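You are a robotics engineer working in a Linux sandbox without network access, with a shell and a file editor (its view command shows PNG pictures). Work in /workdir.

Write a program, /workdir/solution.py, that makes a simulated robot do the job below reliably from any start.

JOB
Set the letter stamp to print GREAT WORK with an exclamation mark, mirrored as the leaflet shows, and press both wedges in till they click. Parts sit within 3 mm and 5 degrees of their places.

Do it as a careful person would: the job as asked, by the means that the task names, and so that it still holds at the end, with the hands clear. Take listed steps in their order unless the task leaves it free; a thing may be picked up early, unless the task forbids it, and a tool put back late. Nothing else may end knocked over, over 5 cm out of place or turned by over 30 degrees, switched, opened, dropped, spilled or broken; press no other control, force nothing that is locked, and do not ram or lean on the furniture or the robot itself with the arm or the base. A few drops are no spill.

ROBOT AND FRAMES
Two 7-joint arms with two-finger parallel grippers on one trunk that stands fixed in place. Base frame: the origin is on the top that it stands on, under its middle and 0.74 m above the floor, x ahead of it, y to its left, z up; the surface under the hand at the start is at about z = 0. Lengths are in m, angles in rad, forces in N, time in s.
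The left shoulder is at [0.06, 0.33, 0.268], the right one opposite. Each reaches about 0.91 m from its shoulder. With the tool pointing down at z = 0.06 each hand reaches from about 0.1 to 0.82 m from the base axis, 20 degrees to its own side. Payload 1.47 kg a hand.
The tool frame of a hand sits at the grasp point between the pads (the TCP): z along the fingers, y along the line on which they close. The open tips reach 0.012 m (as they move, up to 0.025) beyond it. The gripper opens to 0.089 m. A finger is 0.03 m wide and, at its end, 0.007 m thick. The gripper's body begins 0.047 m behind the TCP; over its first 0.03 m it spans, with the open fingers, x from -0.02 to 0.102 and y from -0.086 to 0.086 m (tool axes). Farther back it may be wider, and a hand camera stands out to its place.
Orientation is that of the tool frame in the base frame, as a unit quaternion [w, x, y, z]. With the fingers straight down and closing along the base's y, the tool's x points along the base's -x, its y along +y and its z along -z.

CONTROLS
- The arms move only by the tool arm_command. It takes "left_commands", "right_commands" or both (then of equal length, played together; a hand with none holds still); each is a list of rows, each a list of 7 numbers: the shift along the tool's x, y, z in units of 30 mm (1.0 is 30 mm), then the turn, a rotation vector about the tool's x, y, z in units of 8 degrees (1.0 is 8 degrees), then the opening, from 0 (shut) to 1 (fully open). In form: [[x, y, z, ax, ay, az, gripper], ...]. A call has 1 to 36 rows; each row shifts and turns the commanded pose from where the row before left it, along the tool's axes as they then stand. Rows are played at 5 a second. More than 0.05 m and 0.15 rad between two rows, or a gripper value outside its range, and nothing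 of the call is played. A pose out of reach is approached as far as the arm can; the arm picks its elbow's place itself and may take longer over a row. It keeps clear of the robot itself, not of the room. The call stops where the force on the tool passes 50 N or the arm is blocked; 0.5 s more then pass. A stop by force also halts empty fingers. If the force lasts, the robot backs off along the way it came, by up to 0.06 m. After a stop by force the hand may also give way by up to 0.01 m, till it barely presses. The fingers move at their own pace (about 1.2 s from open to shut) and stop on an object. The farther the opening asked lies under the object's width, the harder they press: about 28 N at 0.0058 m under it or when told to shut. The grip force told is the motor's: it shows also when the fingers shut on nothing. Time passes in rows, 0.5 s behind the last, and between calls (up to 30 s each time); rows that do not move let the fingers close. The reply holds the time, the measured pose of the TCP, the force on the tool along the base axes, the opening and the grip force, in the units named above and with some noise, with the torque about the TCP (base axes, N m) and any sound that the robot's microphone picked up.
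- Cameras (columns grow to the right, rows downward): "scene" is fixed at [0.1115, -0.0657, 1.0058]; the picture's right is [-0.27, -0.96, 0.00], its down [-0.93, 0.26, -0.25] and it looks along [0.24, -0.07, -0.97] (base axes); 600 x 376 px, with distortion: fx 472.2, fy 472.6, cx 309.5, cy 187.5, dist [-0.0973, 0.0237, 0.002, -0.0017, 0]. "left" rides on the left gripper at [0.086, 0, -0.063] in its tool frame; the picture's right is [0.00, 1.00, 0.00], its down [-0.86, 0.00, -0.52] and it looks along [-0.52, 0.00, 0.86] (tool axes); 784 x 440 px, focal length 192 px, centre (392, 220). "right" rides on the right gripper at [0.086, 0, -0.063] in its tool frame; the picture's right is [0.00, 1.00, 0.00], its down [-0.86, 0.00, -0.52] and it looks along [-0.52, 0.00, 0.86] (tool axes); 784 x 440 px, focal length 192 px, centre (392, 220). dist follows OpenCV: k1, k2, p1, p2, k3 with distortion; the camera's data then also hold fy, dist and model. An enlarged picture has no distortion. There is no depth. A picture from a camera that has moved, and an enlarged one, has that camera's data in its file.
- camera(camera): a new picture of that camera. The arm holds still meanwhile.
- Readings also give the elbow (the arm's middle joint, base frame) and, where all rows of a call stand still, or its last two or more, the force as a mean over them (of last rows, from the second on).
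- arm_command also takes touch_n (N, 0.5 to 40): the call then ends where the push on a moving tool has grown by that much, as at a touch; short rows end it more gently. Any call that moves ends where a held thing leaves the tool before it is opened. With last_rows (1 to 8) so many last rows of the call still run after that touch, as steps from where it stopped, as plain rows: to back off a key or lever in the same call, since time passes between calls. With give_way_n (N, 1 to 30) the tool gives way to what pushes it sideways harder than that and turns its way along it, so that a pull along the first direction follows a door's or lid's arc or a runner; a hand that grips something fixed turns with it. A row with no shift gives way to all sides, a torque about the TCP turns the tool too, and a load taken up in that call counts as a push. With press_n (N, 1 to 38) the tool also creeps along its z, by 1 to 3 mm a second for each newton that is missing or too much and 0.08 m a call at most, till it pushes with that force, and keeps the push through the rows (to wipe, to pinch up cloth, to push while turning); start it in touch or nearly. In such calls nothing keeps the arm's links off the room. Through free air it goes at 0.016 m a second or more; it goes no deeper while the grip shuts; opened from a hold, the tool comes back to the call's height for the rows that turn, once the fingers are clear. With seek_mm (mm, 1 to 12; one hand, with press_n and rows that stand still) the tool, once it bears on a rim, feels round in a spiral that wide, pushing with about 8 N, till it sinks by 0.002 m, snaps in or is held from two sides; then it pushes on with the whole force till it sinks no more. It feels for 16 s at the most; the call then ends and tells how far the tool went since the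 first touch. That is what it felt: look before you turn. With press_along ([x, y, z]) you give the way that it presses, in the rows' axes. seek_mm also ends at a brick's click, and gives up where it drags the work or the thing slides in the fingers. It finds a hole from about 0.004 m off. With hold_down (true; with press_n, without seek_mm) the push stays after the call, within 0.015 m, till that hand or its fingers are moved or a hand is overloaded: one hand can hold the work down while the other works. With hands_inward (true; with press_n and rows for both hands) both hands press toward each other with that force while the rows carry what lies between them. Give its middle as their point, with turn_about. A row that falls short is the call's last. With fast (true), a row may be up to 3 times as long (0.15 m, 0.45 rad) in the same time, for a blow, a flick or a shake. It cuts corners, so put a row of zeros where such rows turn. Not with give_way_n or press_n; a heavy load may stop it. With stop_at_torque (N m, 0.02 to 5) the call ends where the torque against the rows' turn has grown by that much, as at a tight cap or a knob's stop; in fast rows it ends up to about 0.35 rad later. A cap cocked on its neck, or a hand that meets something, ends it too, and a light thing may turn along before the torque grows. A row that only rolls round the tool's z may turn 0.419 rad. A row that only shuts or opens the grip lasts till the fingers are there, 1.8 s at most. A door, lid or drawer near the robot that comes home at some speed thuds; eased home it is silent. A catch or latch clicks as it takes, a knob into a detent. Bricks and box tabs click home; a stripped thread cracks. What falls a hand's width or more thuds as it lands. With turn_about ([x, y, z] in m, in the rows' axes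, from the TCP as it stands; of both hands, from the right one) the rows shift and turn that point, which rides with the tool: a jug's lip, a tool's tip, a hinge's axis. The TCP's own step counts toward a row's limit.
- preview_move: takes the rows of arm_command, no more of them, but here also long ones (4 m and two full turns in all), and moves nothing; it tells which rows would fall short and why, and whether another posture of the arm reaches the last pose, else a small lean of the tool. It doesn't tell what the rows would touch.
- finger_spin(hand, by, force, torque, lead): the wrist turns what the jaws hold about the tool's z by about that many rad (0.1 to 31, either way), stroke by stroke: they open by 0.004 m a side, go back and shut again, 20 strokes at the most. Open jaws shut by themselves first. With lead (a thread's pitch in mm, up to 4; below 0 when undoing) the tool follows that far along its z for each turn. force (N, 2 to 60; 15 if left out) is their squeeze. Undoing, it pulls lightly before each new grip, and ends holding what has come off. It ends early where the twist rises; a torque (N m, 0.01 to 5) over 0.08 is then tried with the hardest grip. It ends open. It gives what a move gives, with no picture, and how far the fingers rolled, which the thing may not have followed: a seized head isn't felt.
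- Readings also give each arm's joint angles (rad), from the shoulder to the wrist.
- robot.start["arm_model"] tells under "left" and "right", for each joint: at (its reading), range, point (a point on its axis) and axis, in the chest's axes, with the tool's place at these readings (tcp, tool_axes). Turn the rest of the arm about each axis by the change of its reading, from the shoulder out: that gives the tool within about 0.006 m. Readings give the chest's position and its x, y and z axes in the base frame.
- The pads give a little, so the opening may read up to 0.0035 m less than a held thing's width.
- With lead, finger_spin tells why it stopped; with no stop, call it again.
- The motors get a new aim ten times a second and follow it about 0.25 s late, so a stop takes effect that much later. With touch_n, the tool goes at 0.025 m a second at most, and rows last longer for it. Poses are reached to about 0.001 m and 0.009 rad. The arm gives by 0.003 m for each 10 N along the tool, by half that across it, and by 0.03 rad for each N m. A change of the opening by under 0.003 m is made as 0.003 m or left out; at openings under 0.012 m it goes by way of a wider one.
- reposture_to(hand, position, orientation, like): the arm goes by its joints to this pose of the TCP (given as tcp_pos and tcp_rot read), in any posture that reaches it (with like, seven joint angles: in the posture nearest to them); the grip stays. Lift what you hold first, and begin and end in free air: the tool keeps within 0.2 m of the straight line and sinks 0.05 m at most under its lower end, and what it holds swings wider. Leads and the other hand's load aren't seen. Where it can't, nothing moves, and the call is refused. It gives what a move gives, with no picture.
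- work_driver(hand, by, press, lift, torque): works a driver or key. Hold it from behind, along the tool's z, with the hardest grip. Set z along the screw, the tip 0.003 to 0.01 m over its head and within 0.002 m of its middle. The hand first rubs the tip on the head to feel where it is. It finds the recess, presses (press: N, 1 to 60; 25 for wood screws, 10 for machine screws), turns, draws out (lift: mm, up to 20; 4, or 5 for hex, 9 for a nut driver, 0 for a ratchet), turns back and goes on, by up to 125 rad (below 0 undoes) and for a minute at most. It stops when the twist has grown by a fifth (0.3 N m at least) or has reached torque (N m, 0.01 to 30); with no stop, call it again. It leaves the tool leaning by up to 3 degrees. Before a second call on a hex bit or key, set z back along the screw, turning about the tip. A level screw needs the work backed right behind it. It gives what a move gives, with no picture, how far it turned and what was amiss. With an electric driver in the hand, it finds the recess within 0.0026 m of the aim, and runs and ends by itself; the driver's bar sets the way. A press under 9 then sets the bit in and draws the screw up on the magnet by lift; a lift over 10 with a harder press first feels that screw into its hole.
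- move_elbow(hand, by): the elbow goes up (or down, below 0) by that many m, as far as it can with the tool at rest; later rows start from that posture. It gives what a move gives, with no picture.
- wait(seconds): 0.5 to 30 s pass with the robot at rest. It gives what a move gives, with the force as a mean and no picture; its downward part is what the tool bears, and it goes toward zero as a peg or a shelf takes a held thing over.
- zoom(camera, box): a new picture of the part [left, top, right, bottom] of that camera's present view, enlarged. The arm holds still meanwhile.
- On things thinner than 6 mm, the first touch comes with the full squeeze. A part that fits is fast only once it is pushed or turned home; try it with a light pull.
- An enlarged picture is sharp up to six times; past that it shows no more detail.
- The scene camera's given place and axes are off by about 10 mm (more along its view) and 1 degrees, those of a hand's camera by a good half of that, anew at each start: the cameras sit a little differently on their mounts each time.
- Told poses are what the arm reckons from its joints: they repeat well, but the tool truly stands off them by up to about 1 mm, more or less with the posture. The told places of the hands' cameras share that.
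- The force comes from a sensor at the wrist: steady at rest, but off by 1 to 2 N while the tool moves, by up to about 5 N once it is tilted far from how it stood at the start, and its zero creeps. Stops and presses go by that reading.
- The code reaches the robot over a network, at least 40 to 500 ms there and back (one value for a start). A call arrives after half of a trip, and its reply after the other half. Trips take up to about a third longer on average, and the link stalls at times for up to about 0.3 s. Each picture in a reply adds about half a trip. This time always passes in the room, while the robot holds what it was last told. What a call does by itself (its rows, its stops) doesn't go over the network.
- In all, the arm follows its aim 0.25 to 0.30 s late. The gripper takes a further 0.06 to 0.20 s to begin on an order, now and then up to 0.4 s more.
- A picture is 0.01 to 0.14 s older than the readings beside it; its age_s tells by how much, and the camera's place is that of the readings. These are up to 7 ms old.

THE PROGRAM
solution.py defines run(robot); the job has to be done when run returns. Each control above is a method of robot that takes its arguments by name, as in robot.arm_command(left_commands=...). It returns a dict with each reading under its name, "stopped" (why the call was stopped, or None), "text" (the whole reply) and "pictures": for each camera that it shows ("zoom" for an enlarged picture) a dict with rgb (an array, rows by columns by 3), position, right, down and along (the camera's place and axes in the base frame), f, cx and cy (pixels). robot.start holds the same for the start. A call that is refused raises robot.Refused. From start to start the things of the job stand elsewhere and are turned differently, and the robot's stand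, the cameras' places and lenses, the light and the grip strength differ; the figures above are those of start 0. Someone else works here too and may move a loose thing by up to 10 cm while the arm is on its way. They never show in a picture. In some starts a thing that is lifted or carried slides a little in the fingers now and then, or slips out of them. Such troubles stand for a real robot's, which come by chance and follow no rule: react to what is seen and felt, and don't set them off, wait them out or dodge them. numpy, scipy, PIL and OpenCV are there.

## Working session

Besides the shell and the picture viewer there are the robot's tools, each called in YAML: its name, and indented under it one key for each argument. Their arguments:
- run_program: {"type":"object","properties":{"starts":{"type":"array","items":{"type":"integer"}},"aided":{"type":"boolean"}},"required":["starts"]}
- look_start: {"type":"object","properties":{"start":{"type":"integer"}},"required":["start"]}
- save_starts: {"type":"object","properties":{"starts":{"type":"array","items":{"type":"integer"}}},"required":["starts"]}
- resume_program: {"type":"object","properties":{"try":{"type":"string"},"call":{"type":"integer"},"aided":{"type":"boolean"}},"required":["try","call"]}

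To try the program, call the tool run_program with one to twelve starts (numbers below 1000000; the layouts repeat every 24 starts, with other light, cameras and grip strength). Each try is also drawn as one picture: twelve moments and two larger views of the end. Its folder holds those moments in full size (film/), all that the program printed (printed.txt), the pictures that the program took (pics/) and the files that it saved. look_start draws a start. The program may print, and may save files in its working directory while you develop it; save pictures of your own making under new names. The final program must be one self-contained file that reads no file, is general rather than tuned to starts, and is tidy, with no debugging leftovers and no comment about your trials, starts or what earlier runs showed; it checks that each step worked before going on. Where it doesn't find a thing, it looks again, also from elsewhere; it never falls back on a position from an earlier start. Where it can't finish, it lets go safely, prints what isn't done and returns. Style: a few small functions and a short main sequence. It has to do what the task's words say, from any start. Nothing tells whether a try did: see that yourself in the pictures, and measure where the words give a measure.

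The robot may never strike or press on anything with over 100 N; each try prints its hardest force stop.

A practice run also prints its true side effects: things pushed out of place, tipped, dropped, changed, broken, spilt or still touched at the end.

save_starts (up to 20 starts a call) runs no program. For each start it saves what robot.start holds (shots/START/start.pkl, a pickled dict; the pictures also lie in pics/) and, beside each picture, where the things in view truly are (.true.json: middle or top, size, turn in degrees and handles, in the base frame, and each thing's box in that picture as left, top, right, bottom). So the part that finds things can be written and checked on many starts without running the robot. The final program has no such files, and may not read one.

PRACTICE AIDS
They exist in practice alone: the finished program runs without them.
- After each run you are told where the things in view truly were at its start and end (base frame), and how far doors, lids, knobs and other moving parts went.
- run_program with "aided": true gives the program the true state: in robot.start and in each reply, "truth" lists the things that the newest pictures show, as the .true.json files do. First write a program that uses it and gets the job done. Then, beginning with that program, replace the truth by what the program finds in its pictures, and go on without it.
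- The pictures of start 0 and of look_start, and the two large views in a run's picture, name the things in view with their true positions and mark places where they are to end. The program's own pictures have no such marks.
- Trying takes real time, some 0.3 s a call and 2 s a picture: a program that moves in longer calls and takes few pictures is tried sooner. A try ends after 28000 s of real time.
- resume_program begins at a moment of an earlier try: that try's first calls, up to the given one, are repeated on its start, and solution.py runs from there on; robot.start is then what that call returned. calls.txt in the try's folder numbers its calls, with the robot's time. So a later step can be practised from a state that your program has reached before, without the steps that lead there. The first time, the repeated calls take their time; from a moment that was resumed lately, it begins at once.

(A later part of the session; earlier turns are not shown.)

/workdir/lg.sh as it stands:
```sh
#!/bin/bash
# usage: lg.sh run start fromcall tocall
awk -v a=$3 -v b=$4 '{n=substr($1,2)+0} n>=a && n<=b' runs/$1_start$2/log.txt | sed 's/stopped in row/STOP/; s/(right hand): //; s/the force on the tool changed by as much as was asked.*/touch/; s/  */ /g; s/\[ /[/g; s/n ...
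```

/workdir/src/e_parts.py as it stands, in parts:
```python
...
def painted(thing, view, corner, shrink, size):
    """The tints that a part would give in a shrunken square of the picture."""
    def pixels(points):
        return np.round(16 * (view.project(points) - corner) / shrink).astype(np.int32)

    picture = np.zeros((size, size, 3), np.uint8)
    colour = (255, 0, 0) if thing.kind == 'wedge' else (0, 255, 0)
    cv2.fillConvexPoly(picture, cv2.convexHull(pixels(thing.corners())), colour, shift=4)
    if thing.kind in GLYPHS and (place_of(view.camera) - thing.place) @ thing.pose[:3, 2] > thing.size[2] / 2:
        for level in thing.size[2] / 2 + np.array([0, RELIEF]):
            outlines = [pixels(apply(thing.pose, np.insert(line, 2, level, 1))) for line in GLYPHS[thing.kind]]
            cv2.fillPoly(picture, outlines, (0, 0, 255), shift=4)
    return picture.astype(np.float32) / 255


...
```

run_program:
  starts: [40,43,45,50,53,55]
  aided: true

```text
start 40: the program ran to its end; ended at 1309 s after 845 calls; force stops 1, the hardest at 50 N; side effects: none; picture: runs/038_start40/film.png
truly, at the start (base frame, m): line bar middle [0.453, -0.035, 0.007], turned 60.0 degrees; letter g block middle [0.471, -0.242, 0.014], turned -95.0 degrees; letter r block middle [0.369, 0.141, 0.014], turned 63.0 degrees; letter e block middle [0.38, -0.424, 0.014], turned 29.0 degrees; letter a block middle [0.464, -0.186, 0.014], turned -171.0 degrees; letter t block middle [0.218, -0.091, 0.014], turned -6.0 degrees; letter w block middle [0.346, -0.348, 0.014], turned 166.0 degrees; letter o block middle [0.361, -0.291, 0.014], turned 88.0 degrees; letter r block middle [0.573, -0.4, 0.014], turned -12.0 degrees; letter k block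 middle [0.168, -0.287, 0.014], turned 145.0 degrees; exclamation mark block middle [0.225, -0.236, 0.014], turned -160.0 degrees; locking wedge middle [0.251, -0.01, 0.007], turned 104.0 degrees; locking wedge middle [0.424, -0.261, 0.007], turned 14.0 degrees; letter frame middle [0.335, -0.11, 0.012], turned -90.0 degrees; letter stamp leaflet middle [0.609, -0.11, 0.133], turned -90.0 degrees
truly, at the end (base frame, m): line bar middle [0.335, -0.11, 0.019], turned -90.0 degrees; letter g block middle [0.355, -0.159, 0.026], turned -90.0 degrees; letter r block middle [0.355, -0.137, 0.026], turned -90.0 degrees; letter e block middle [0.355, -0.117, 0.026], turned -90.0 degrees; letter a block middle [0.356, -0.095, 0.026], turned -90.0 degrees; letter t block middle [0.355, -0.073, 0.026], turned -90.0 degrees; letter w block middle [0.314, -0.158, 0.026], turned -90.0 degrees; letter o block middle [0.314, -0.132, 0.026], turned -90.0 degrees; letter r block middle [0.314, -0.11, 0.026], turned -90.0 degrees; letter k block middle [0.314, -0.088, 0.026], turned -90.0 degrees; exclamation mark block middle [0.314, -0.069, 0.026], turned -90.0 degrees; locking wedge middle [0.355, -0.055, 0.024], turned 90.0 degrees; locking wedge middle [0.314, -0.055, 0.024], turned 90.0 degrees; letter frame middle [0.335, -0.11, 0.012], turned -90.0 degrees; letter stamp leaflet middle [0.609, -0.11, 0.133], turned -90.0 degrees; roller frame middle [0.34, 0.53, 0.068], turned -90.0 degrees
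Trying again: (test) the bar was let fall.
Trying again: (test) the W was let fall.
Trying again: (test) the K was let fall.
Trying again: (test) the ! was let fall.
Trying again: the ! lies otherwise than expected.
Trying again: (test) the wedge was let fall.
Trying again: the wedge lies otherwise than expected.
calls 845 t 1308.9 real 3396

start 43: the program ran to its end; ended at 1320 s after 846 calls; force stops 0; side effects: none; picture: runs/038_start43/film.png
truly, at the start (base frame, m): line bar middle [0.462, -0.056, 0.007], turned 72.0 degrees; letter g block middle [0.187, -0.389, 0.014], turned 20.0 degrees; letter r block middle [0.231, 0.02, 0.014], turned -91.0 degrees; letter e block middle [0.268, -0.31, 0.014], turned 108.0 degrees; letter a block middle [0.439, 0.157, 0.014], turned -21.0 degrees; letter t block middle [0.369, 0.034, 0.014], turned -68.0 degrees; letter w block middle [0.43, -0.174, 0.014], turned -151.0 degrees; letter o block middle [0.181, 0.004, 0.014], turned -129.0 degrees; letter r block middle [0.202, -0.045, 0.014], turned -97.0 degrees; letter k block middle [0.483, -0.254, 0.014], turned 171.0 degrees; exclamation mark block middle [0.23, -0.123, 0.014], turned 114.0 degrees; locking wedge middle [0.415, 0.073, 0.007], turned -149.0 degrees; locking wedge middle [0.415, -0.247, 0.007], turned -21.0 degrees; letter stamp leaflet middle [0.611, -0.146, 0.133], turned -90.0 degrees; letter frame middle [0.335, -0.11, 0.012], turned -90.0 degrees; wooden grip middle [0.445, 0.305, 0.048], turned -90.0 degrees
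truly, at the end (base frame, m): line bar middle [0.335, -0.11, 0.019], turned -90.0 degrees; letter g block middle [0.356, -0.161, 0.026], turned -90.0 degrees; letter r block middle [0.314, -0.109, 0.026], turned -90.0 degrees; letter e block middle [0.356, -0.118, 0.026], turned -89.0 degrees; letter a block middle [0.356, -0.095, 0.026], turned -90.0 degrees; letter t block middle [0.355, -0.072, 0.026], turned -90.0 degrees; letter w block middle [0.315, -0.159, 0.026], turned -90.0 degrees; letter o block middle [0.314, -0.133, 0.026], turned 90.0 degrees; letter r block middle [0.356, -0.138, 0.026], turned -90.0 degrees; letter k block middle [0.314, -0.088, 0.026], turned -90.0 degrees; exclamation mark block middle [0.315, -0.069, 0.026], turned -90.0 degrees; locking wedge middle [0.314, -0.055, 0.024], turned 90.0 degrees; locking wedge middle [0.355, -0.055, 0.024], turned 90.0 degrees; letter frame middle [0.335, -0.11, 0.012], turned -90.0 degrees; letter stamp leaflet middle [0.611, -0.146, 0.133], turned -90.0 degrees; roller frame middle [0.34, 0.53, 0.068], turned -90.0 degrees
Trying again: the bar lies otherwise than expected.
Trying again: the bar is not where it was.
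Trying again: (test) the bar was let fall.
Trying again: (test) the G was let fall.
Trying again: (test) the E was let fall.
Trying again: the E slipped out.
Trying again: (test) the A was let fall.
Trying again: (test) the W was let fall.
Trying again: the W slipped out.
Trying again: (test) the K was let fall.
Trying again: the wedge lies otherwise than expected.
calls 846 t 1320.2 real 3453

start 45: the program ran to its end; ended at 1360 s after 829 calls; force stops 0; side effects: none; picture: runs/038_start45/film.png
truly, at the start (base frame, m): line bar middle [0.145, -0.066, 0.007], turned 44.0 degrees; letter g block middle [0.181, -0.16, 0.014], turned 7.0 degrees; letter r block middle [0.459, -0.169, 0.014], turned 36.0 degrees; letter e block middle [0.208, -0.249, 0.014], turned -16.0 degrees; letter a block middle [0.465, 0.03, 0.014], turned -19.0 degrees; letter t block middle [0.279, 0.119, 0.014], turned -91.0 degrees; letter w block middle [0.344, -0.398, 0.014], turned -157.0 degrees; letter o block middle [0.414, 0.117, 0.014], turned 59.0 degrees; letter r block middle [0.235, -0.125, 0.014], turned 115.0 degrees; letter k block middle [0.424, -0.257, 0.014], turned -93.0 degrees; exclamation mark block middle [0.241, -0.057, 0.014], turned -29.0 degrees; locking wedge middle [0.234, 0.092, 0.007], turned -170.0 degrees; locking wedge middle [0.267, -0.403, 0.007], turned -84.0 degrees; letter frame middle [0.335, -0.11, 0.012], turned -90.0 degrees; letter stamp leaflet middle [0.621, -0.074, 0.133], turned -90.0 degrees
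truly, at the end (base frame, m): line bar middle [0.335, -0.11, 0.019], turned -90.0 degrees; letter g block middle [0.356, -0.16, 0.026], turned -90.0 degrees; letter r block middle [0.314, -0.109, 0.026], turned -90.0 degrees; letter e block middle [0.356, -0.118, 0.026], turned -90.0 degrees; letter a block middle [0.356, -0.095, 0.026], turned -91.0 degrees; letter t block middle [0.356, -0.072, 0.026], turned -90.0 degrees; letter w block middle [0.314, -0.158, 0.026], turned -90.0 degrees; letter o block middle [0.314, -0.133, 0.026], turned 90.0 degrees; letter r block middle [0.356, -0.138, 0.026], turned -90.0 degrees; letter k block middle [0.314, -0.088, 0.026], turned -90.0 degrees; exclamation mark block middle [0.315, -0.069, 0.026], turned -90.0 degrees; locking wedge middle [0.356, -0.055, 0.024], turned -90.0 degrees; locking wedge middle [0.314, -0.055, 0.024], turned -90.0 degrees; letter frame middle [0.335, -0.11, 0.012], turned -90.0 degrees; letter stamp leaflet middle [0.621, -0.074, 0.133], turned -90.0 degrees; roller frame middle [0.34, 0.53, 0.068], turned -90.0 degrees
Trying again: (test) the bar was let fall.
Trying again: (test) the G was let fall.
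Trying again: (test) the E was let fall.
Trying again: (test) the W was let fall.
Trying again: (test) the wedge was let fall.
Trying again: (test) the wedge was let fall.
calls 829 t 1359.6 real 3513

start 50: the program ran to its end; ended at 1290 s after 850 calls; force stops 0; side effects: none; picture: runs/038_start50/film.png
truly, at the start (base frame, m): line bar middle [0.416, 0.081, 0.007], turned 57.0 degrees; letter g block middle [0.272, -0.377, 0.014], turned -154.0 degrees; letter r block middle [0.241, -0.198, 0.014], turned 31.0 degrees; letter e block middle [0.337, -0.324, 0.014], turned -48.0 degrees; letter a block middle [0.235, -0.309, 0.014], turned 140.0 degrees; letter t block middle [0.285, 0.067, 0.014], turned -72.0 degrees; letter w block middle [0.21, 0.09, 0.014], turned -66.0 degrees; letter o block middle [0.2, 0.15, 0.014], turned -49.0 degrees; letter r block middle [0.12, -0.22, 0.014], turned 141.0 degrees; letter k block middle [0.234, -0.057, 0.014], turned -113.0 degrees; exclamation mark block middle [0.284, -0.259, 0.014], turned -88.0 degrees; locking wedge middle [0.244, -0.147, 0.007], turned -66.0 degrees; locking wedge middle [0.15, -0.123, 0.007], turned 10.0 degrees; letter stamp leaflet middle [0.609, -0.11, 0.133], turned -90.0 degrees; wooden grip middle [0.445, 0.305, 0.048], turned -90.0 degrees; letter frame middle [0.335, -0.11, 0.012], turned -90.0 degrees
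truly, at the end (base frame, m): line bar middle [0.335, -0.109, 0.019], turned -90.0 degrees; letter g block middle [0.356, -0.159, 0.026], turned -90.0 degrees; letter r block middle [0.356, -0.136, 0.026], turned -90.0 degrees; letter e block middle [0.356, -0.116, 0.026], turned -90.0 degrees; letter a block middle [0.356, -0.095, 0.026], turned -90.0 degrees; letter t block middle [0.355, -0.072, 0.026], turned -91.0 degrees; letter w block middle [0.315, -0.158, 0.026], turned -90.0 degrees; letter o block middle [0.314, -0.132, 0.026], turned 89.0 degrees; letter r block middle [0.314, -0.11, 0.026], turned -90.0 degrees; letter k block middle [0.314, -0.088, 0.026], turned -90.0 degrees; exclamation mark block middle [0.314, -0.069, 0.026], turned -90.0 degrees; locking wedge middle [0.355, -0.054, 0.024], turned 90.0 degrees; locking wedge middle [0.314, -0.054, 0.024], turned 90.0 degrees; letter frame middle [0.335, -0.11, 0.012], turned -90.0 degrees; letter stamp leaflet middle [0.609, -0.11, 0.133], turned -90.0 degrees; roller frame middle [0.34, 0.53, 0.068], turned -90.0 degrees
Trying again: (test) the G was let fall.
Trying again: the G lies otherwise than expected.
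Trying again: (test) the A was let fall.
Trying again: (test) the T was let fall.
Trying again: the T lies otherwise than expected.
Trying again: (test) the W was let fall.
Trying again: (test) the O was let fall.
Trying again: the wedge lies otherwise than expected.
calls 850 t 1290.1 real 3259

start 53: the program ran to its end; ended at 1127 s after 707 calls; force stops 0; side effects: none; picture: runs/038_start53/film.png
truly, at the start (base frame, m): line bar middle [0.339, -0.008, 0.007], turned -20.0 degrees; letter g block middle [0.451, -0.477, 0.014], turned 1.0 degrees; letter r block middle [0.569, -0.087, 0.014], turned -152.0 degrees; letter e block middle [0.101, -0.499, 0.014], turned -57.0 degrees; letter a block middle [0.138, -0.113, 0.014], turned -173.0 degrees; letter t block middle [0.142, -0.199, 0.014], turned 34.0 degrees; letter w block middle [0.362, -0.562, 0.014], turned 100.0 degrees; letter o block middle [0.468, -0.207, 0.014], turned 138.0 degrees; letter r block middle [0.533, -0.622, 0.014], turned 127.0 degrees; letter k block middle [0.259, -0.424, 0.014], turned 55.0 degrees; exclamation mark block middle [0.374, -0.168, 0.014], turned 28.0 degrees; locking wedge middle [0.233, -0.2, 0.007], turned 40.0 degrees; locking wedge middle [0.457, -0.333, 0.007], turned 99.0 degrees; wooden grip middle [0.445, 0.105, 0.048], turned -90.0 degrees; yellow ink roller middle [0.37, 0.105, 0.01], turned -90.0 degrees; green ink roller middle [0.4, 0.17, 0.01], turned -90.0 degrees
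truly, at the end (base frame, m): line bar middle [0.335, -0.31, 0.019], turned -90.0 degrees; letter g block middle [0.356, -0.361, 0.026], turned -90.0 degrees; letter r block middle [0.356, -0.338, 0.026], turned -90.0 degrees; letter e block middle [0.356, -0.317, 0.026], turned -90.0 degrees; letter a block middle [0.356, -0.296, 0.026], turned -91.0 degrees; letter t block middle [0.356, -0.272, 0.026], turned -90.0 degrees; letter w block middle [0.315, -0.359, 0.026], turned -90.0 degrees; letter o block middle [0.315, -0.333, 0.026], turned -90.0 degrees; letter r block middle [0.314, -0.311, 0.026], turned -90.0 degrees; letter k block middle [0.315, -0.288, 0.026], turned -90.0 degrees; exclamation mark block middle [0.314, -0.27, 0.026], turned -90.0 degrees; locking wedge middle [0.356, -0.255, 0.024], turned 90.0 degrees; locking wedge middle [0.314, -0.255, 0.024], turned -90.0 degrees; letter frame middle [0.335, -0.31, 0.012], turned -90.0 degrees; wooden grip middle [0.445, 0.105, 0.048], turned -90.0 degrees; red ink roller middle [0.29, 0.105, 0.01], turned -90.0 degrees
Trying again: (test) the bar was let fall.
Trying again: (test) the O was let fall.
Trying again: (test) the wedge was let fall.
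calls 707 t 1126.6 real 2852

start 55: the program ran to its end; ended at 1263 s after 794 calls; force stops 1, the hardest at 50 N; side effects: none; picture: runs/038_start55/film.png
truly, at the start (base frame, m): line bar middle [0.315, 0.131, 0.007], turned 146.0 degrees; letter g block middle [0.132, 0.049, 0.014], turned 53.0 degrees; letter r block middle [0.382, -0.053, 0.014], turned -138.0 degrees; letter e block middle [0.541, -0.304, 0.014], turned 29.0 degrees; letter a block middle [0.129, 0.099, 0.014], turned 5.0 degrees; letter t block middle [0.199, -0.057, 0.014], turned -144.0 degrees; letter w block middle [0.225, -0.314, 0.014], turned 32.0 degrees; letter o block middle [0.37, 0.017, 0.014], turned 110.0 degrees; letter r block middle [0.043, -0.181, 0.014], turned 27.0 degrees; letter k block middle [0.17, -0.224, 0.014], turned 127.0 degrees; exclamation mark block middle [0.413, -0.109, 0.014], turned -149.0 degrees; locking wedge middle [0.131, -0.139, 0.007], turned -98.0 degrees; locking wedge middle [0.387, -0.236, 0.007], turned 117.0 degrees; letter stamp leaflet middle [0.56, -0.038, 0.133], turned -90.0 degrees; letter frame middle [0.285, -0.06, 0.012], turned -90.0 degrees; wooden grip middle [0.395, 0.355, 0.048], turned -90.0 degrees
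truly, at the end (base frame, m): line bar middle [0.285, -0.06, 0.019], turned -90.0 degrees; letter g block middle [0.305, -0.11, 0.026], turned -90.0 degrees; letter r block middle [0.306, -0.088, 0.026], turned -90.0 degrees; letter e block middle [0.305, -0.068, 0.026], turned -90.0 degrees; letter a block middle [0.305, -0.044, 0.026], turned -90.0 degrees; letter t block middle [0.306, -0.022, 0.026], turned -90.0 degrees; letter w block middle [0.264, -0.109, 0.026], turned -90.0 degrees; letter o block middle [0.265, -0.083, 0.026], turned 90.0 degrees; letter r block middle [0.264, -0.061, 0.026], turned -90.0 degrees; letter k block middle [0.264, -0.039, 0.026], turned -90.0 degrees; exclamation mark block middle [0.264, -0.021, 0.026], turned -90.0 degrees; locking wedge middle [0.264, -0.004, 0.024], turned 90.0 degrees; locking wedge middle [0.305, -0.004, 0.024], turned 90.0 degrees; letter frame middle [0.285, -0.06, 0.012], turned -90.0 degrees; letter stamp leaflet middle [0.56, -0.038, 0.133], turned -90.0 degrees; roller frame middle [0.29, 0.58, 0.068], turned -90.0 degrees
Trying again: (test) the bar was let fall.
Trying again: the bar lies otherwise than expected.
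Trying again: the bar lies otherwise than expected.
Trying again: the bar is not where it was.
Trying again: the bar lies otherwise than expected.
Trying again: the bar lies otherwise than expected.
Trying again: (test) the W was let fall.
Trying again: (test) the K was let fall.
Trying again: (test) the wedge was let fall.
Trying again: the wedge lies otherwise than expected.
Trying again: (test) the wedge was let fall.
calls 794 t 1262.5 real 3122
```

```bash
cd /workdir && cat chk.py | head -30; for s in 40 55; do grep -n "50 N\|force on the tool pass\|too much\|stopped in row" runs/038_start$s/log.txt | grep -v "changed by as much\|sank" | cut -c1-330; done
```

```text
"""Reads a pasted 'truly, at the end' line or a run folder's result and measures the parts against their places."""
import sys,re,glob,numpy as np
exec(''.join(open(f'/workdir/src/{f}.py').read() for f in('a_geometry','b_kit')),globals())
def check(line):
    T=[(m[0].strip(),np.array(eval(m[1]))*1000,float(m[2])) for m in re.findall(r'([a-z ]+) middle (\[[^\]]*\]), turned (\S+) degrees',line)]
    fr=[t for t in T if t[0]=='letter frame'][0]; F=pose(*fr[1],fr[2]); worst=[0,0]; bad=[]
    for s in assembly():
        nm={'bar':'line bar','wedge':'locking wedge','!':'exclamation mark block'}.get(s.kind,f'letter {s.kind.lower()} block')
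        due=place_of(F@s.pose); c=[t for t in T if t[0]==nm]
        if not c: bad.append(s.kind+'?'); continue
        t=min(c,key=lambda t:np.linalg.norm(t[1]-due)); d=np.linalg.norm((t[1]-due)[:2]); a=abs(wrap(t[2]-fr[2],180 if s.kind in SYMMETRIC else 360))
        z={'bar':19,'wedge':24}.get(s.kind,26); worst=[max(worst[0],d),max(worst[1],a)]
        if d>3 or a>5 or abs(t[1][2]-z)>1.1: bad.append(s.kind)
    return 'worst %.1f mm %.0f deg'%tuple(worst),bad
787:[647 t1013]    arm_ 7 {'press_n': 6} [243.2  -14.6   38.3  -90.08   0.16] w0.0 F [-0.3  0.   0.3] M [-0.02  0.02  0.  ] stopped in row 5 (right hand): the force on the tool passed its limit at 50 N (the readings are from after the stop); the commanded pose is now the measured one
953:[780 t1211] TEXT " 0.115, 2.449, -0.035, 0.579, 2.37]\nright_elbow: [0.125, -0.2719, 0.5531]\nright joints allow a turn about the tool's z of: [0.698, -6.109]\nchest position: [-0.0002, 0.0001, 0.2681]\nchest axes: [[1.0, 0.0, 0.0002], [0.0, 1.0, 0.0], [-0.0002, 0.0, 1.0]]\nheard: snap\nstops so far: 1, the hardest at 50 N" 
357:[273 t452]    arm_ 7 {'press_n': 6} [ 245.4  -321.6    56.    119.93  -19.91] w0.0 F [-0.3  0.   0.1] M [ 0.01 -0.06 -0.02] stopped in row 7 (right hand): the force on the tool passed its limit at 50 N (the readings are from after the stop); the commanded pose is now the measured one
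818:[649 t1041] TEXT "0.239, 2.428, -0.075, 0.588, 2.585]\nright_elbow: [0.1211, -0.262, 0.5511]\nright joints allow a turn about the tool's z of: [0.524, -6.283]\nchest position: [-0.0001, -0.0001, 0.268]\nchest axes: [[1.0, 0.0, 0.0003], [0.0, 1.0, 0.0], [-0.0003, 0.0, 1.0]]\nheard: snap\nstops so far: 1, the hardest at 50 N" 
```

```bash
cd /workdir && for s in 43 55; do echo == $s; ./lg.sh 038 $s 1 230 190 | grep  'best_fit bar\|oblong bar\|TROUBLE\|FALLEN\|SLIP\|>> \(pick\|fetch\|drag\|put\)' | awk '/install G/{exit} 1' | grep -v "oblong bar.*18.9" | head -75; done
```

```text
== 43
[43 t70] oblong bar [461.23 -54.41 6.9 -108. 0. 0. ] 0.092
[44 t76] >> pick bar
[47 t79] best_fit bar 35 [437.39 -46.14 6.9 -107.56 0. 0. ] moved [5.5 -1.23 0. 0.44 0. 0. ] q0.35 TRUE line bar [450. -1. 7.] yaw 72.0 tilt 0
[47 t79] best_fit bar 35 [449.75 -5.85 6.9 -107.28 0. 0. ] moved [59.86 -0.37 0. 0.27 0. 0. ] q0.44 TRUE line bar [450. -1. 7.] yaw 72.0 tilt 0
[47 t79] best_fit bar 7 [437.42 -46.13 6.9 -107.6 0. 0. ] moved [2.99 0.03 0. -0.04 0. 0. ] q0.37 TRUE line bar [450. -1. 7.] yaw 72.0 tilt 0
[47 t79] best_fit bar 7 [449.77 -5.85 6.9 -107.29 0. 0. ] moved [3. 0.02 0. -0. 0. 0. ] q0.45 TRUE line bar [450. -1. 7.] yaw 72.0 tilt 0
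[47 t79] TROUBLE in pick the bar lies otherwise than expected
[50 t84] >> pick bar
[53 t86] best_fit bar 35 [437.64 -50.51 6.9 -107.53 0. 0. ] moved [10.11 25.53 0. 0.07 0. 0. ] q0.27 TRUE line bar [445. 21. 7.] yaw 72.0 tilt 0
[53 t86] TROUBLE in pick the bar is not where it was
[64 t104] oblong bar [445.49 20.11 6.9 -108. 0. 0. ] 0.099
[65 t109] >> pick bar
[68 t112] best_fit bar 35 [444.19 20.48 6.9 -107.94 0. 0. ] moved [6.04 22.65 0. 0.06 0. 0. ] q0.58 TRUE line bar [445. 21. 7.] yaw 72.0 tilt 0
[68 t112] best_fit bar 35 [444.18 20.49 6.9 -107.95 0. 0. ] moved [102. -0.01 0. -0. 0. 0. ] q0.58 TRUE line bar [445. 21. 7.] yaw 72.0 tilt 0
[68 t112] best_fit bar 7 [444.19 20.54 6.9 -107.95 0. 0. ] moved [2.95 -0.01 0. -0.01 0. 0. ] q0.60 TRUE line bar [445. 21. 7.] yaw 72.0 tilt 0
[68 t112] best_fit bar 7 [444.18 20.49 6.9 -107.95 0. 0. ] moved [3. -0. 0. -0.01 0. 0. ] q0.60 TRUE line bar [445. 21. 7.] yaw 72.0 tilt 0
[76 t124] SLIP bar [358.98 -80.38 77.34 -93.83 0.1 ] [-28.8 24.17 66.06]
[76 t124] TROUBLE in set_in_frame (test) the bar was let fall
[88 t136] best_fit bar 152 [414.61 -14.77 4.99 -103.87 -0.12 0.72] moved [-7.18 -0.57 -1.91 0.13 -0.12 0.72] q0.66 TRUE line bar [415. -16. 7.] yaw 76.0 tilt 0
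[88 t136] best_fit bar 27 [414.63 -14.76 4.96 -103.87 -0.16 0.75] moved [23.98 0.02 -0.04 -0. -0.04 0.02] q0.66 TRUE line bar [415. -16. 7.] yaw 76.0 tilt 0
[88 t136] best_fit bar 12 [414.65 -14.74 4.91 -103.89 -0.17 0.68] moved [-0.02 0.01 -0.05 -0.02 -0.02 -0.07] q0.67 TRUE line bar [415. -16. 7.] yaw 76.0 tilt 0
[88 t136] FALLEN 16.0s 4 ('Thing', 'bar', ([414.65, -14.74, 6.9 , -103.89, 0. , 0. ]), np.float64(13.800000000000004)) TRUE line bar [415. -16. 7.] yaw 76.0 tilt 0
[91 t155] >> pick bar
[94 t162] best_fit bar 35 [414.94 -12.53 6.9 -103.89 0. 0. ] moved [3.78 23.75 0. -0. 0. 0. ] q0.60 TRUE line bar [415. -16. 7.] yaw 76.0 tilt 0
[94 t162] best_fit bar 35 [406.13 -48.31 6.9 -103.85 0. 0. ] moved [138.84 0.04 0. 0.04 0. 0. ] q0.60 TRUE line bar [415. -16. 7.] yaw 76.0 tilt 0
[94 t162] best_fit bar 7 [414.94 -12.51 6.9 -103.89 0. 0. ] moved [2.98 0. 0. 0. 0. 0. ] q0.60 TRUE line bar [415. -16. 7.] yaw 76.0 tilt 0
[94 t162] best_fit bar 7 [406.09 -48.44 6.9 -103.86 0. 0. ] moved [3.14 -0. 0. -0.01 0. 0. ] q0.59 TRUE line bar [415. -16. 7.] yaw 76.0 tilt 0
[102 t175] best_fit bar 1 [334.48 -108.8 56.91 -89.65 2.19 -0.06] moved [-0.22 -0. 0.03 -0.09 2.17 0.07] q0.54 TRUE line bar [335. -107. 57.] yaw -90.0 tilt 0
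[102 t175] best_fit bar 35 [334.39 -105.08 56.86 -89.63 0.48 -0.05] moved [98.28 -0.07 -0.19 0.02 -1.71 0.02] q0.68 TRUE line bar [335. -107. 57.] yaw -90.0 tilt 0
[102 t175] best_fit bar 7 [334.46 -105.15 56.59 -89.59 2.35 -0.07] moved [-0.64 0. -0.46 0.07 0.15 -0.01] q0.72 TRUE line bar [335. -107. 57.] yaw -90.0 tilt 0
[102 t175] best_fit bar 7 [334.39 -105.46 56.42 -89.6 0.25 -0.1 ] moved [3.39 -0.01 -0.44 0.03 -0.23 -0.05] q0.77 TRUE line bar [335. -107. 57.] yaw -90.0 tilt 0
[111 t194] best_fit bar 3 [334.34 -108.77 18.9 -89.99 1.11 0.2 ] moved [-0.61 -0.05 0.13 -0.2 1.11 0.2 ] q0.50 TRUE line bar [335. -110. 19.] yaw -90.0 tilt 0
[114 t197] >> pick G
[114 t197] >> fetch G
[114 t197] >> pick G
[121 t207] >> put_down
[125 t213] SLIP G [386.81 -321.99 89.45 53.32 21.93] [212.51 52.04 78.38]
[125 t213] TROUBLE in put_down (test) the G was let fall
[125 t213] TROUBLE in fetch (test) the G was let fall
[137 t229] FALLEN 3.2s 4 ('Thing', 'G', ([296.47, -355.51, 12.5 , 38.17, 0. , 0. ]), np.float64(25.0)) TRUE letter g block [297. -356. 14.] yaw 39.0 tilt 0
[140 t236] >> pick G
[163 t267] >> drag R
[181 t294] FALLEN 3.0s 4 ('Thing', 'R', ([185.49, -73.27, 12.5 , -96.36, 0. , 0. ]), np.float64(25.0)) TRUE letter r block [186. -73. 14.] yaw -97.0 tilt 0
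[184 t301] >> pick R
[207 t334] >> pick E
[218 t353] SLIP E [295. -254.34 90.53 49.35 0.04] [144.84 -39.27 80.07]
[218 t353] TROUBLE in set_in_frame (test) the E was let fall
[230 t368] FALLEN 3.4s 4 ('Thing', 'E', ([244.81, -297.37, 9.2 , 53.23, 90. , 0. ]), np.float64(18.40000000000002)) TRUE letter e block [245. -297. 10.] yaw -121.0 tilt 90
== 55
[43 t72] oblong bar [315.02 126.83 6.9 -34. 0. 0. ] 0.081
[44 t78] >> pick bar
[47 t81] best_fit bar 35 [314.62 130.17 6.9 -34.2 0. 0. ] moved [3.8 26.55 0. -0.2 0. 0. ] q0.44 TRUE line bar [315. 131. 7.] yaw 146.0 tilt 0
[47 t81] best_fit bar 35 [395.38 74.73 6.9 -35.17 0. 0. ] moved [199.95 -0.46 0. -0.97 0. 0. ] q0.53 TRUE letter o block [370. 17. 14.] yaw 110.0 tilt 0
[47 t81] best_fit bar 7 [314.64 130.19 6.9 -34.21 0. 0. ] moved [3. 0.02 0. -0.01 0. 0. ] q0.48 TRUE line bar [315. 131. 7.] yaw 146.0 tilt 0
[47 t81] best_fit bar 7 [395.79 74.57 6.9 -35.06 0. 0. ] moved [3.43 0.11 0. 0.11 0. 0. ] q0.55 TRUE letter o block [370. 17. 14.] yaw 110.0 tilt 0
[55 t94] SLIP bar [294.51 3.57 77.68 48.55 0. ] [-63.07 10.48 66.07]
[55 t94] TROUBLE in set_in_frame (test) the bar was let fall
[67 t110] best_fit bar 152 [285.81 112.19 5.64 -164.74 0.32 1.09] moved [-4.76 -14.65 -1.26 -0.74 0.32 1.09] q0.42 TRUE line bar [286. 112. 7.] yaw -164.0 tilt 0
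[67 t110] best_fit bar 27 [285.79 112.13 5.17 -164.8 0.47 87.59] moved [24.03 0.05 -0.47 -0.07 0.14 86.5 ] q0.50 TRUE line bar [286. 112. 7.] yaw -164.0 tilt 0
[67 t110] best_fit bar 12 [285.83 112.21 5.13 -164.73 0.31 87.32] moved [-0.06 -0.05 0.06 0.16 0.07 -0.27] q0.47 TRUE line bar [286. 112. 7.] yaw -164.0 tilt 0
[67 t110] FALLEN 15.6s 4 ('Thing', 'bar', ([285.83, 112.21, 7.75, -164.72, 0. , 90. ]), np.float64(15.500000000000007)) TRUE line bar [286. 112. 7.] yaw -164.0 tilt 0
[70 t128] >> pick bar
[70 t128] >> fetch bar
[70 t128] >> pick bar
[73 t133] best_fit bar 35 [287.63 112.64 7.75 -164.7 0. 90. ] moved [4.15 -0. -24.06 -0. 0.02 0. ] q0.31 TRUE line bar [286. 112. 7.] yaw -164.0 tilt 0
[73 t133] best_fit bar 35 [386.9 138.72 7.75 -166.11 0. 90. ] moved [-0.63 0. -1.04 0. -1.41 -0. ] q0.57 TRUE line bar [286. 112. 7.] yaw -164.0 tilt 0
[73 t133] best_fit bar 7 [290.42 113.43 7.75 -164.7 -0. 90. ] moved [0.11 0. 0.03 -0. 0.01 0. ] q0.35 TRUE line bar [286. 112. 7.] yaw -164.0 tilt 0
[73 t133] best_fit bar 7 [387.08 138.76 7.75 -166.17 0. 90. ] moved [2.81 0. -0.01 0. -0.06 -0. ] q0.54 TRUE line bar [286. 112. 7.] yaw -164.0 tilt 0
[73 t133] TROUBLE in pick the bar lies otherwise than expected
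[73 t133] TROUBLE in fetch the bar lies otherwise than expected
[76 t138] >> pick bar
[76 t138] >> fetch bar
[76 t138] >> pick bar
[79 t145] best_fit bar 35 [377.05 152.74 7.75 -164.35 0. 90. ] moved [12.41 0. -8.03 -0. 1.82 0. ] q0.33 TRUE line bar [286. 112. 7.] yaw -164.0 tilt 0
[79 t145] best_fit bar 35 [288.99 128.07 7.75 -164.42 0. 90. ] moved [193.44 0. 0.01 0. -0.08 -0. ] q0.48 TRUE line bar [286. 112. 7.] yaw -164.0 tilt 0
[79 t145] best_fit bar 7 [376.99 152.71 7.75 -164.36 0. 90. ] moved [3.06 0. -0.01 0. -0.01 -0. ] q0.34 TRUE line bar [286. 112. 7.] yaw -164.0 tilt 0
[79 t145] best_fit bar 7 [293. 129.27 7.75 -164.58 0. 90. ] moved [-1.18 0. 0.08 0. -0.16 -0. ] q0.48 TRUE line bar [286. 112. 7.] yaw -164.0 tilt 0
[79 t145] TROUBLE in pick the bar lies otherwise than expected
[79 t145] TROUBLE in fetch the bar lies otherwise than expected
[82 t150] >> pick bar
[82 t150] >> fetch bar
[82 t150] >> pick bar
[85 t153] best_fit bar 35 [385.13 144.52 7.75 -165.21 -0. 90. ] moved [0.37 -0. -34.09 0. -0.85 -0. ] q0.22 TRUE line bar [286. 112. 7.] yaw -164.0 tilt 0
[85 t153] TROUBLE in pick the bar is not where it was
[85 t153] TROUBLE in fetch the bar is not where it was
[96 t173] oblong bar [289.9 97.7 6.9 -164. 0. 0. ] 0.082
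[97 t178] >> pick bar
[100 t186] best_fit bar 35 [282.74 111.16 6.9 -163.96 0. 0. ] moved [9.18 9.09 0. 0.04 0. 0. ] q0.43 TRUE line bar [286. 112. 7.] yaw -164.0 tilt 0
[100 t186] best_fit bar 35 [277.15 109.6 6.9 -164.1 0. 0. ] moved [107.8 -0.04 0. -0.14 0. 0. ] q0.48 TRUE line bar [286. 112. 7.] yaw -164.0 tilt 0
[100 t186] best_fit bar 7 [279.47 110.28 6.9 -164.08 0. 0. ] moved [6.38 -0.05 0. -0.12 0. 0. ] q0.45 TRUE line bar [286. 112. 7.] yaw -164.0 tilt 0
[100 t186] best_fit bar 7 [277.15 109.6 6.9 -164.11 0. 0. ] moved [3. -0.01 0. -0.01 0. 0. ] q0.48 TRUE line bar [286. 112. 7.] yaw -164.0 tilt 0
[100 t186] TROUBLE in pick the bar lies otherwise than expected
[103 t191] >> pick bar
[106 t193] best_fit bar 35 [287.26 112.56 6.9 -164.37 0. 0. ] moved [-2.11 23.94 0. -0.3 0. 0. ] q0.43 TRUE line bar [286. 112. 7.] yaw -164.0 tilt 0
[106 t193] best_fit bar 35 [281.91 111.1 6.9 -164.44 0. 0. ] moved [107.54 -0.03 0. -0.06 0. 0. ] q0.45 TRUE line bar [286. 112. 7.] yaw -164.0 tilt 0
[106 t193] best_fit bar 7 [287.27 112.56 6.9 -164.36 0. 0. ] moved [2.99 0. 0. 0.01 0. 0. ] q0.43 TRUE line bar [286. 112. 7.] yaw -164.0 tilt 0
[106 t193] best_fit bar 7 [281.93 111.1 6.9 -164.43 0. 0. ] moved [2.98 0. 0. 0.01 0. 0. ] q0.48 TRUE line bar [286. 112. 7.] yaw -164.0 tilt 0
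[106 t193] TROUBLE in pick the bar lies otherwise than expected
[109 t198] >> pick bar
[112 t202] best_fit bar 35 [285.15 111.74 6.9 -164.21 0. 0. ] moved [8.26 24.22 0. 0.15 0. 0. ] q0.51 TRUE line bar [286. 112. 7.] yaw -164.0 tilt 0
[112 t202] best_fit bar 35 [285.16 111.74 6.9 -164.21 0. 0. ] moved [101.99 -0. 0. -0. 0. 0. ] q0.48 TRUE line bar [286. 112. 7.] yaw -164.0 tilt 0
[112 t202] best_fit bar 7 [285.15 111.73 6.9 -164.2 0. 0. ] moved [3.01 0. 0. 0.02 0. 0. ] q0.52 TRUE line bar [286. 112. 7.] yaw -164.0 tilt 0
[112 t202] best_fit bar 7 [285.14 111.74 6.9 -164.21 0. 0. ] moved [3.02 0. 0. 0.01 0. 0. ] q0.50 TRUE line bar [286. 112. 7.] yaw -164.0 tilt 0
[120 t218] best_fit bar 1 [284.66 -59.56 55.69 -89.93 -1.4 0.14] moved [-0.06 -0.06 -0.78 0.02 -1.52 -0.01] q0.72 TRUE line bar [285. -59. 55.] yaw -90.0 tilt 0
[120 t218] best_fit bar 35 [284.63 -59.53 55.56 -89.89 -1.37 0.11] moved [101.97 -0.02 -0.13 0.04 0.03 -0.03] q0.72 TRUE line bar [285. -59. 55.] yaw -90.0 tilt 0
[120 t218] best_fit bar 7 [284.62 -59.53 55.54 -89.88 -1.36 0.12] moved [2.96 -0.04 -0.15 0.04 0.04 -0.02] q0.74 TRUE line bar [285. -59. 55.] yaw -90.0 tilt 0
[120 t218] best_fit bar 7 [284.61 -59.53 55.56 -89.88 -1.37 0.1 ] moved [3. -0.03 -0.01 0.01 0. -0.01] q0.72 TRUE line bar [285. -59. 55.] yaw -90.0 tilt 0
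[126 t228] best_fit bar 3 [284.45 -59.96 19.27 -89.86 -0.78 0.15] moved [-0.22 0.08 0.1 0.18 -0.78 0.15] q0.79 TRUE line bar [285. -60. 19.] yaw -90.0 tilt 0
[129 t231] >> pick G
[152 t264] >> drag R
[170 t289] FALLEN 3.1s 4 ('Thing', 'R', ([411. , -36.22, 12.5 , -137.26, 0. , 0. ]), np.float64(25.0)) TRUE letter r block [412. -37. 14.] yaw -137.0 tilt 0
[173 t296] >> pick R
[196 t325] >> pick E
[220 t364] >> pick A
```

```bash
cd /workdir && for s in 40 43 45 50 53 55; do echo == $s; grep -h "DRAG\|'press_n': 6\|{'touch_n': 5}.*w0.0\|FALLEN" runs/038_start$s/log.txt | sed 's/stopped in row/STOP/; s/(right hand): //; s/the force on the tool changed by as much as was asked.*/touch/; s/  */ /g; s/\[ /[/g; s/np.float32//g; s/array//g; s/np.float64([0-9.]*)//' | grep -A2 "press_n" | grep -v '^--' | cut -c1-165; done
```

```text
== 40
[122 t207] arm_ 7 {'press_n': 6} [336.5 129.4 51.8 -90.16 0.32] w0.0 F [1.9 -0.3 5.8] M [0.14 -0.04 -0.01] 
[123 t209] DRAG R [369.67 140.3 12.5 63.61 0. 0. ] True
[135 t221] FALLEN 3.0s 4 ('Thing', 'R', ([335.39, 142.02, 12.5 , 64.29, 0. , 0. ]), ) TRUE letter r block [335. 141. 14.] yaw 63.0 tilt 0
[236 t382] arm_ 8 {'press_n': 6} [319.3 -370.9 51.9 149.87 0.24] w0.0 F [0.9 2.1 7.3] M [0.04 0.03 0.01] 
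[237 t383] DRAG W [345.94 -347.55 12.5 166.13 0. 0. ] True
[249 t400] FALLEN 2.8s 4 ('Thing', 'W', ([330.37, -376.72, 12.5 , 166.35, 0. , 0. ]), ) TRUE letter w block [330. -377. 14.] yaw 166.0 tilt 0
[483 t763] arm_ 7 {'press_n': 6} [237.2 -264. 52.1 29.91 -0.11] w0.0 F [0.9 1. 5.1] M [-0.07 0.03 -0.03] 
[484 t764] DRAG ! [225.78 -235.29 12.5 -160.36 0. 0. ] True
[496 t780] FALLEN 2.5s 4 ('Thing', '!', ([226.21, -268.34, 12.5 , -159.08, 0. , 0. ]), ) TRUE exclamation mark block [226. -269. 14.] yaw -159.0 tilt 0
[647 t1013] arm_ 7 {'press_n': 6} [243.2 -14.6 38.3 -90.08 0.16] w0.0 F [-0.3 0. 0.3] M [-0.02 0.02 0. ] STOP 5 the force on the tool passed its limit at 50 N (the r
[648 t1014] DRAG wedge [251.77 -10.4 6.7 -75.43 90. 0. ] True
[660 t1027] FALLEN 3.0s 4 ('Thing', 'wedge', ([245.59, -1.08, 6.7 , -76.86, 90. , 0. ]), ) TRUE locking wedge [246. -2. 7.] yaw 104.0 tilt 90
== 43
[168 t279] arm_ 7 {'press_n': 6} [196.1 -79.7 51.6 -30.02 0.12] w0.0 F [1.3 1.8 6.9] M [0.15 0.13 -0.01] 
[169 t280] DRAG R [201.25 -45.96 12.5 -95.89 0. 0. ] True
[181 t294] FALLEN 3.0s 4 ('Thing', 'R', ([185.49, -73.27, 12.5 , -96.36, 0. , 0. ]), ) TRUE letter r block [186. -73. 14.] yaw -97.0 tilt 0
[420 t660] arm_ 7 {'press_n': 6} [438. -137.9 51.7 149.87 0.28] w0.0 F [-0.8 -2.4 7.2] M [-0.02 0.13 -0.01] 
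[421 t662] DRAG W [429.72 -173.7 12.5 -151.25 0. 0. ] True
[433 t679] FALLEN 3.0s 4 ('Thing', 'W', ([447.58, -144.69, 12.5 , -151.54, 0. , 0. ]), ) TRUE letter w block [449. -145. 14.] yaw -151.0 tilt 0
[693 t1093] arm_ 7 {'press_n': 6} [207.2 -128.1 51.8 -30.02 0.09] w0.0 F [2.3 -0.3 5.2] M [0.07 0.07 -0.01] 
[694 t1094] DRAG ! [229.77 -123.29 12.5 114.22 0. 0. ] True
[706 t1108] FALLEN 2.7s 4 ('Thing', '!', ([198.2 , -120.45, 12.5 , 113.55, 0. , 0. ]), ) TRUE exclamation mark block [199. -121. 14.] yaw 113.0 tilt 0
[735 t1160] arm_ 8 {'press_n': 6} [410.8 -270.1 38.3 119.9 -0.02] w0.0 F [0.6 2.5 6.9] M [0.04 0.1 0.02] 
[736 t1161] DRAG wedge [415.17 -247.09 6.7 158.58 90. 0. ] True
[748 t1178] FALLEN 3.0s 4 ('Thing', 'wedge', ([417.14, -280.03, 6.7 , 69.71, 90. , 0. ]), ) TRUE locking wedge [417. -280. 7.] yaw -22.0 tilt 90
== 45
[236 t417] arm_ 7 {'press_n': 6} [216.9 -146.5 51.9 -30.27 0.09] w0.0 F [1.8 1.6 5.7] M [-0.01 0.09 0. ] 
[237 t418] DRAG R [234.92 -124.99 12.5 115.12 0. 0. ] True
[249 t433] FALLEN 2.8s 4 ('Thing', 'R', ([207.95, -140.29, 12.5 , 115.11, 0. , 0. ]), ) TRUE letter r block [208. -141. 14.] yaw 115.0 tilt 0
[418 t699] arm_ 7 {'press_n': 6} [379.5 -385. 51.8 89.92 0. ] w0.0 F [-1.7 0.1 5.8] M [-0.08 0.09 -0.01] 
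[419 t700] DRAG W [344.67 -397.08 12.5 -156.78 0. 0. ] True
[431 t718] FALLEN 2.8s 4 ('Thing', 'W', ([377.8 , -397.34, 12.5 , -157.69, 0. , 0. ]), ) TRUE letter w block [378. -398. 14.] yaw -157.0 tilt 0
[627 t1032] arm_ 7 {'press_n': 6} [209.9 99.9 38.4 -60.16 0.02] w0.0 F [2.1 -0.5 5.4] M [-0.08 0. -0.01] 
[628 t1034] DRAG wedge [232.3 92.5 6.7 10.47 90. 0. ] True
[640 t1048] FALLEN 2.9s 4 ('Thing', 'wedge', ([208.97, 109.69, 6.7 , 9.64, 90. , 0. ]), ) TRUE locking wedge [209. 109. 7.] yaw -170.0 tilt 90
== 50
[178 t278] arm_ 7 {'press_n': 6} [224.9 -219.7 51.8 -30.13 0.03] w0.0 F [1.3 0.8 6.4] M [0.06 -0.06 -0.01] 
[179 t280] DRAG R [241.95 -197.37 12.5 31.69 0. 0. ] True
[191 t293] FALLEN 2.9s 4 ('Thing', 'R', ([213.01, -213.62, 12.5 , 31.3 , 0. , 0. ]), ) TRUE letter r block [213. -214. 14.] yaw 31.0 tilt 0
[440 t672] arm_ 7 {'press_n': 6} [234.6 51.4 52.1 -60. 0.26] w0.0 F [-1.5 0.9 5.2] M [0.13 -0.06 0.01] 
[441 t673] DRAG W [210.44 89.93 12.5 -65.75 0. 0. ] True
[453 t686] FALLEN 2.9s 4 ('Thing', 'W', ([228.35, 61.49, 12.5 , -66.22, 0. , 0. ]), ) TRUE letter w block [228. 61. 14.] yaw -66.0 tilt 0
[659 t997] arm_ 7 {'press_n': 6} [274.6 -278.1 51.6 59.84 -0.06] w0.0 F [0.8 0.4 5.1] M [0.08 -0.07 0.02] 
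[660 t998] DRAG ! [284.66 -258.3 12.5 -88.78 0. 0. ] True
[672 t1014] FALLEN 2.7s 4 ('Thing', '!', ([267.47, -287.63, 12.5 , -88.3 , 0. , 0. ]), ) TRUE exclamation mark block [267. -288. 14.] yaw -88.0 tilt 0
[721 t1088] arm_ 7 {'press_n': 6} [234.5 -186.8 38.4 -60.1 0.27] w0.0 F [-0.2 1. 4.9] M [0.16 -0.1 0. ] 
[722 t1089] DRAG wedge [244.73 -147.13 6.7 113.63 90. 0. ] True
[734 t1102] FALLEN 3.7s 4 ('Thing', 'wedge', ([228.27, -174.82, 6.7 , -66.62, 90. , 0. ]), ) TRUE locking wedge [228. -176. 7.] yaw -67.0 tilt 90
== 53
[145 t257] arm_ 7 {'press_n': 6} [565.6 -43.9 51.7 120. -0.02] w0.0 F [0.2 -1.7 5.5] M [-0.1 0.04 -0.01] 
[146 t259] DRAG R [569.24 -88.7 12.5 -153.12 0. 0. ] True
[158 t280] FALLEN 3.1s 4 ('Thing', 'R', ([571.62, -54.92, 12.5 , -151.64, 0. , 0. ]), ) TRUE letter r block [571. -54. 14.] yaw -152.0 tilt 0
[292 t481] arm_ 8 {'press_n': 6} [345.5 -579.5 51.6 90. 0.08] w0.0 F [1.6 1.8 6.2] M [-0.05 0.07 0. ] 
[293 t483] DRAG W [362.04 -561.45 12.5 99.89 0. 0. ] True
[306 t505] FALLEN 2.8s 4 ('Thing', 'W', ([345.75, -592.03, 12.5 , 99.42, 0. , 0. ]), ) TRUE letter w block [346. -592. 14.] yaw 100.0 tilt 0
[471 t767] arm_ 8 {'press_n': 6} [394.9 -145. 51.6 150.09 0.22] w0.0 F [-0.7 -0.6 5.5] M [-0.06 0.07 -0.02] 
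[472 t768] DRAG ! [374.04 -168.98 12.5 28.21 0. 0. ] True
[484 t787] FALLEN 2.8s 4 ('Thing', '!', ([404.74, -151.64, 12.5 , 27.84, 0. , 0. ]), ) TRUE exclamation mark block [405. -151. 14.] yaw 28.0 tilt 0
[515 t841] arm_ 8 {'press_n': 6} [431.7 -299.1 38.1 149.62 0.25] w0.0 F [1.9 -2.5 7.5] M [-0.12 0.02 -0.02] 
[516 t842] DRAG wedge [456.6 -334.12 6.7 -81.29 90. 0. ] True
[528 t860] FALLEN 2.8s 4 ('Thing', 'wedge', ([441.88, -305.28, 6.7 , -82.33, 90. , 0. ]), ) TRUE locking wedge [442. -304. 7.] yaw 98.0 tilt 90
== 55
[157 t275] arm_ 8 {'press_n': 6} [406.9 -46.1 51.8 -119.74 0.14] w0.0 F [-1.6 -0.8 6.3] M [0.07 0.02 0. ] 
[158 t276] DRAG R [381.6 -53.56 12.5 -138.61 0. 0. ] True
[170 t289] FALLEN 3.1s 4 ('Thing', 'R', ([411. , -36.22, 12.5 , -137.26, 0. , 0. ]), ) TRUE letter r block [412. -37. 14.] yaw -137.0 tilt 0
[273 t452] arm_ 7 {'press_n': 6} [245.4 -321.6 56. 119.93 -19.91] w0.0 F [-0.3 0. 0.1] M [0.01 -0.06 -0.02] STOP 7 the force on the tool passed its limit at 50 N (th
[274 t453] DRAG W [224.15 -314.19 12.5 32.12 0. 0. ] True
[286 t472] FALLEN 2.6s 4 ('Thing', 'W', ([246.48, -325.15, 12.5 , 32.01, 0. , 0. ]), ) TRUE letter w block [247. -325. 14.] yaw 32.0 tilt 0
[511 t839] arm_ 7 {'press_n': 6} [384.7 -137.1 51.8 180.34 0.23] w0.0 F [0.5 1.8 6. ] M [-0.01 -0.14 0.02] 
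[512 t841] DRAG ! [412.67 -109.27 12.5 -149.37 0. 0. ] True
[525 t861] FALLEN 2.7s 4 ('Thing', '!', ([396.11, -137.38, 12.5 , -148.21, 0. , 0. ]), ) TRUE exclamation mark block [397. -138. 14.] yaw -149.0 tilt 0
[556 t907] arm_ 7 {'press_n': 6} [131.9 -136.1 38.3 0.34 -0.12] w0.0 F [2.4 0.5 7.6] M [-0.04 -0.05 0. ] right hand out of reach, approached as far as the arm can: r
[557 t908] DRAG wedge [130.09 -138.07 6.7 -7.94 90. 0. ] True
[569 t923] FALLEN 3.1s 4 ('Thing', 'wedge', ([119.16, -138.42, 6.7 , 81.56, 90. , 0. ]), ) TRUE locking wedge [120. -139. 7.] yaw -99.0 tilt 90
```

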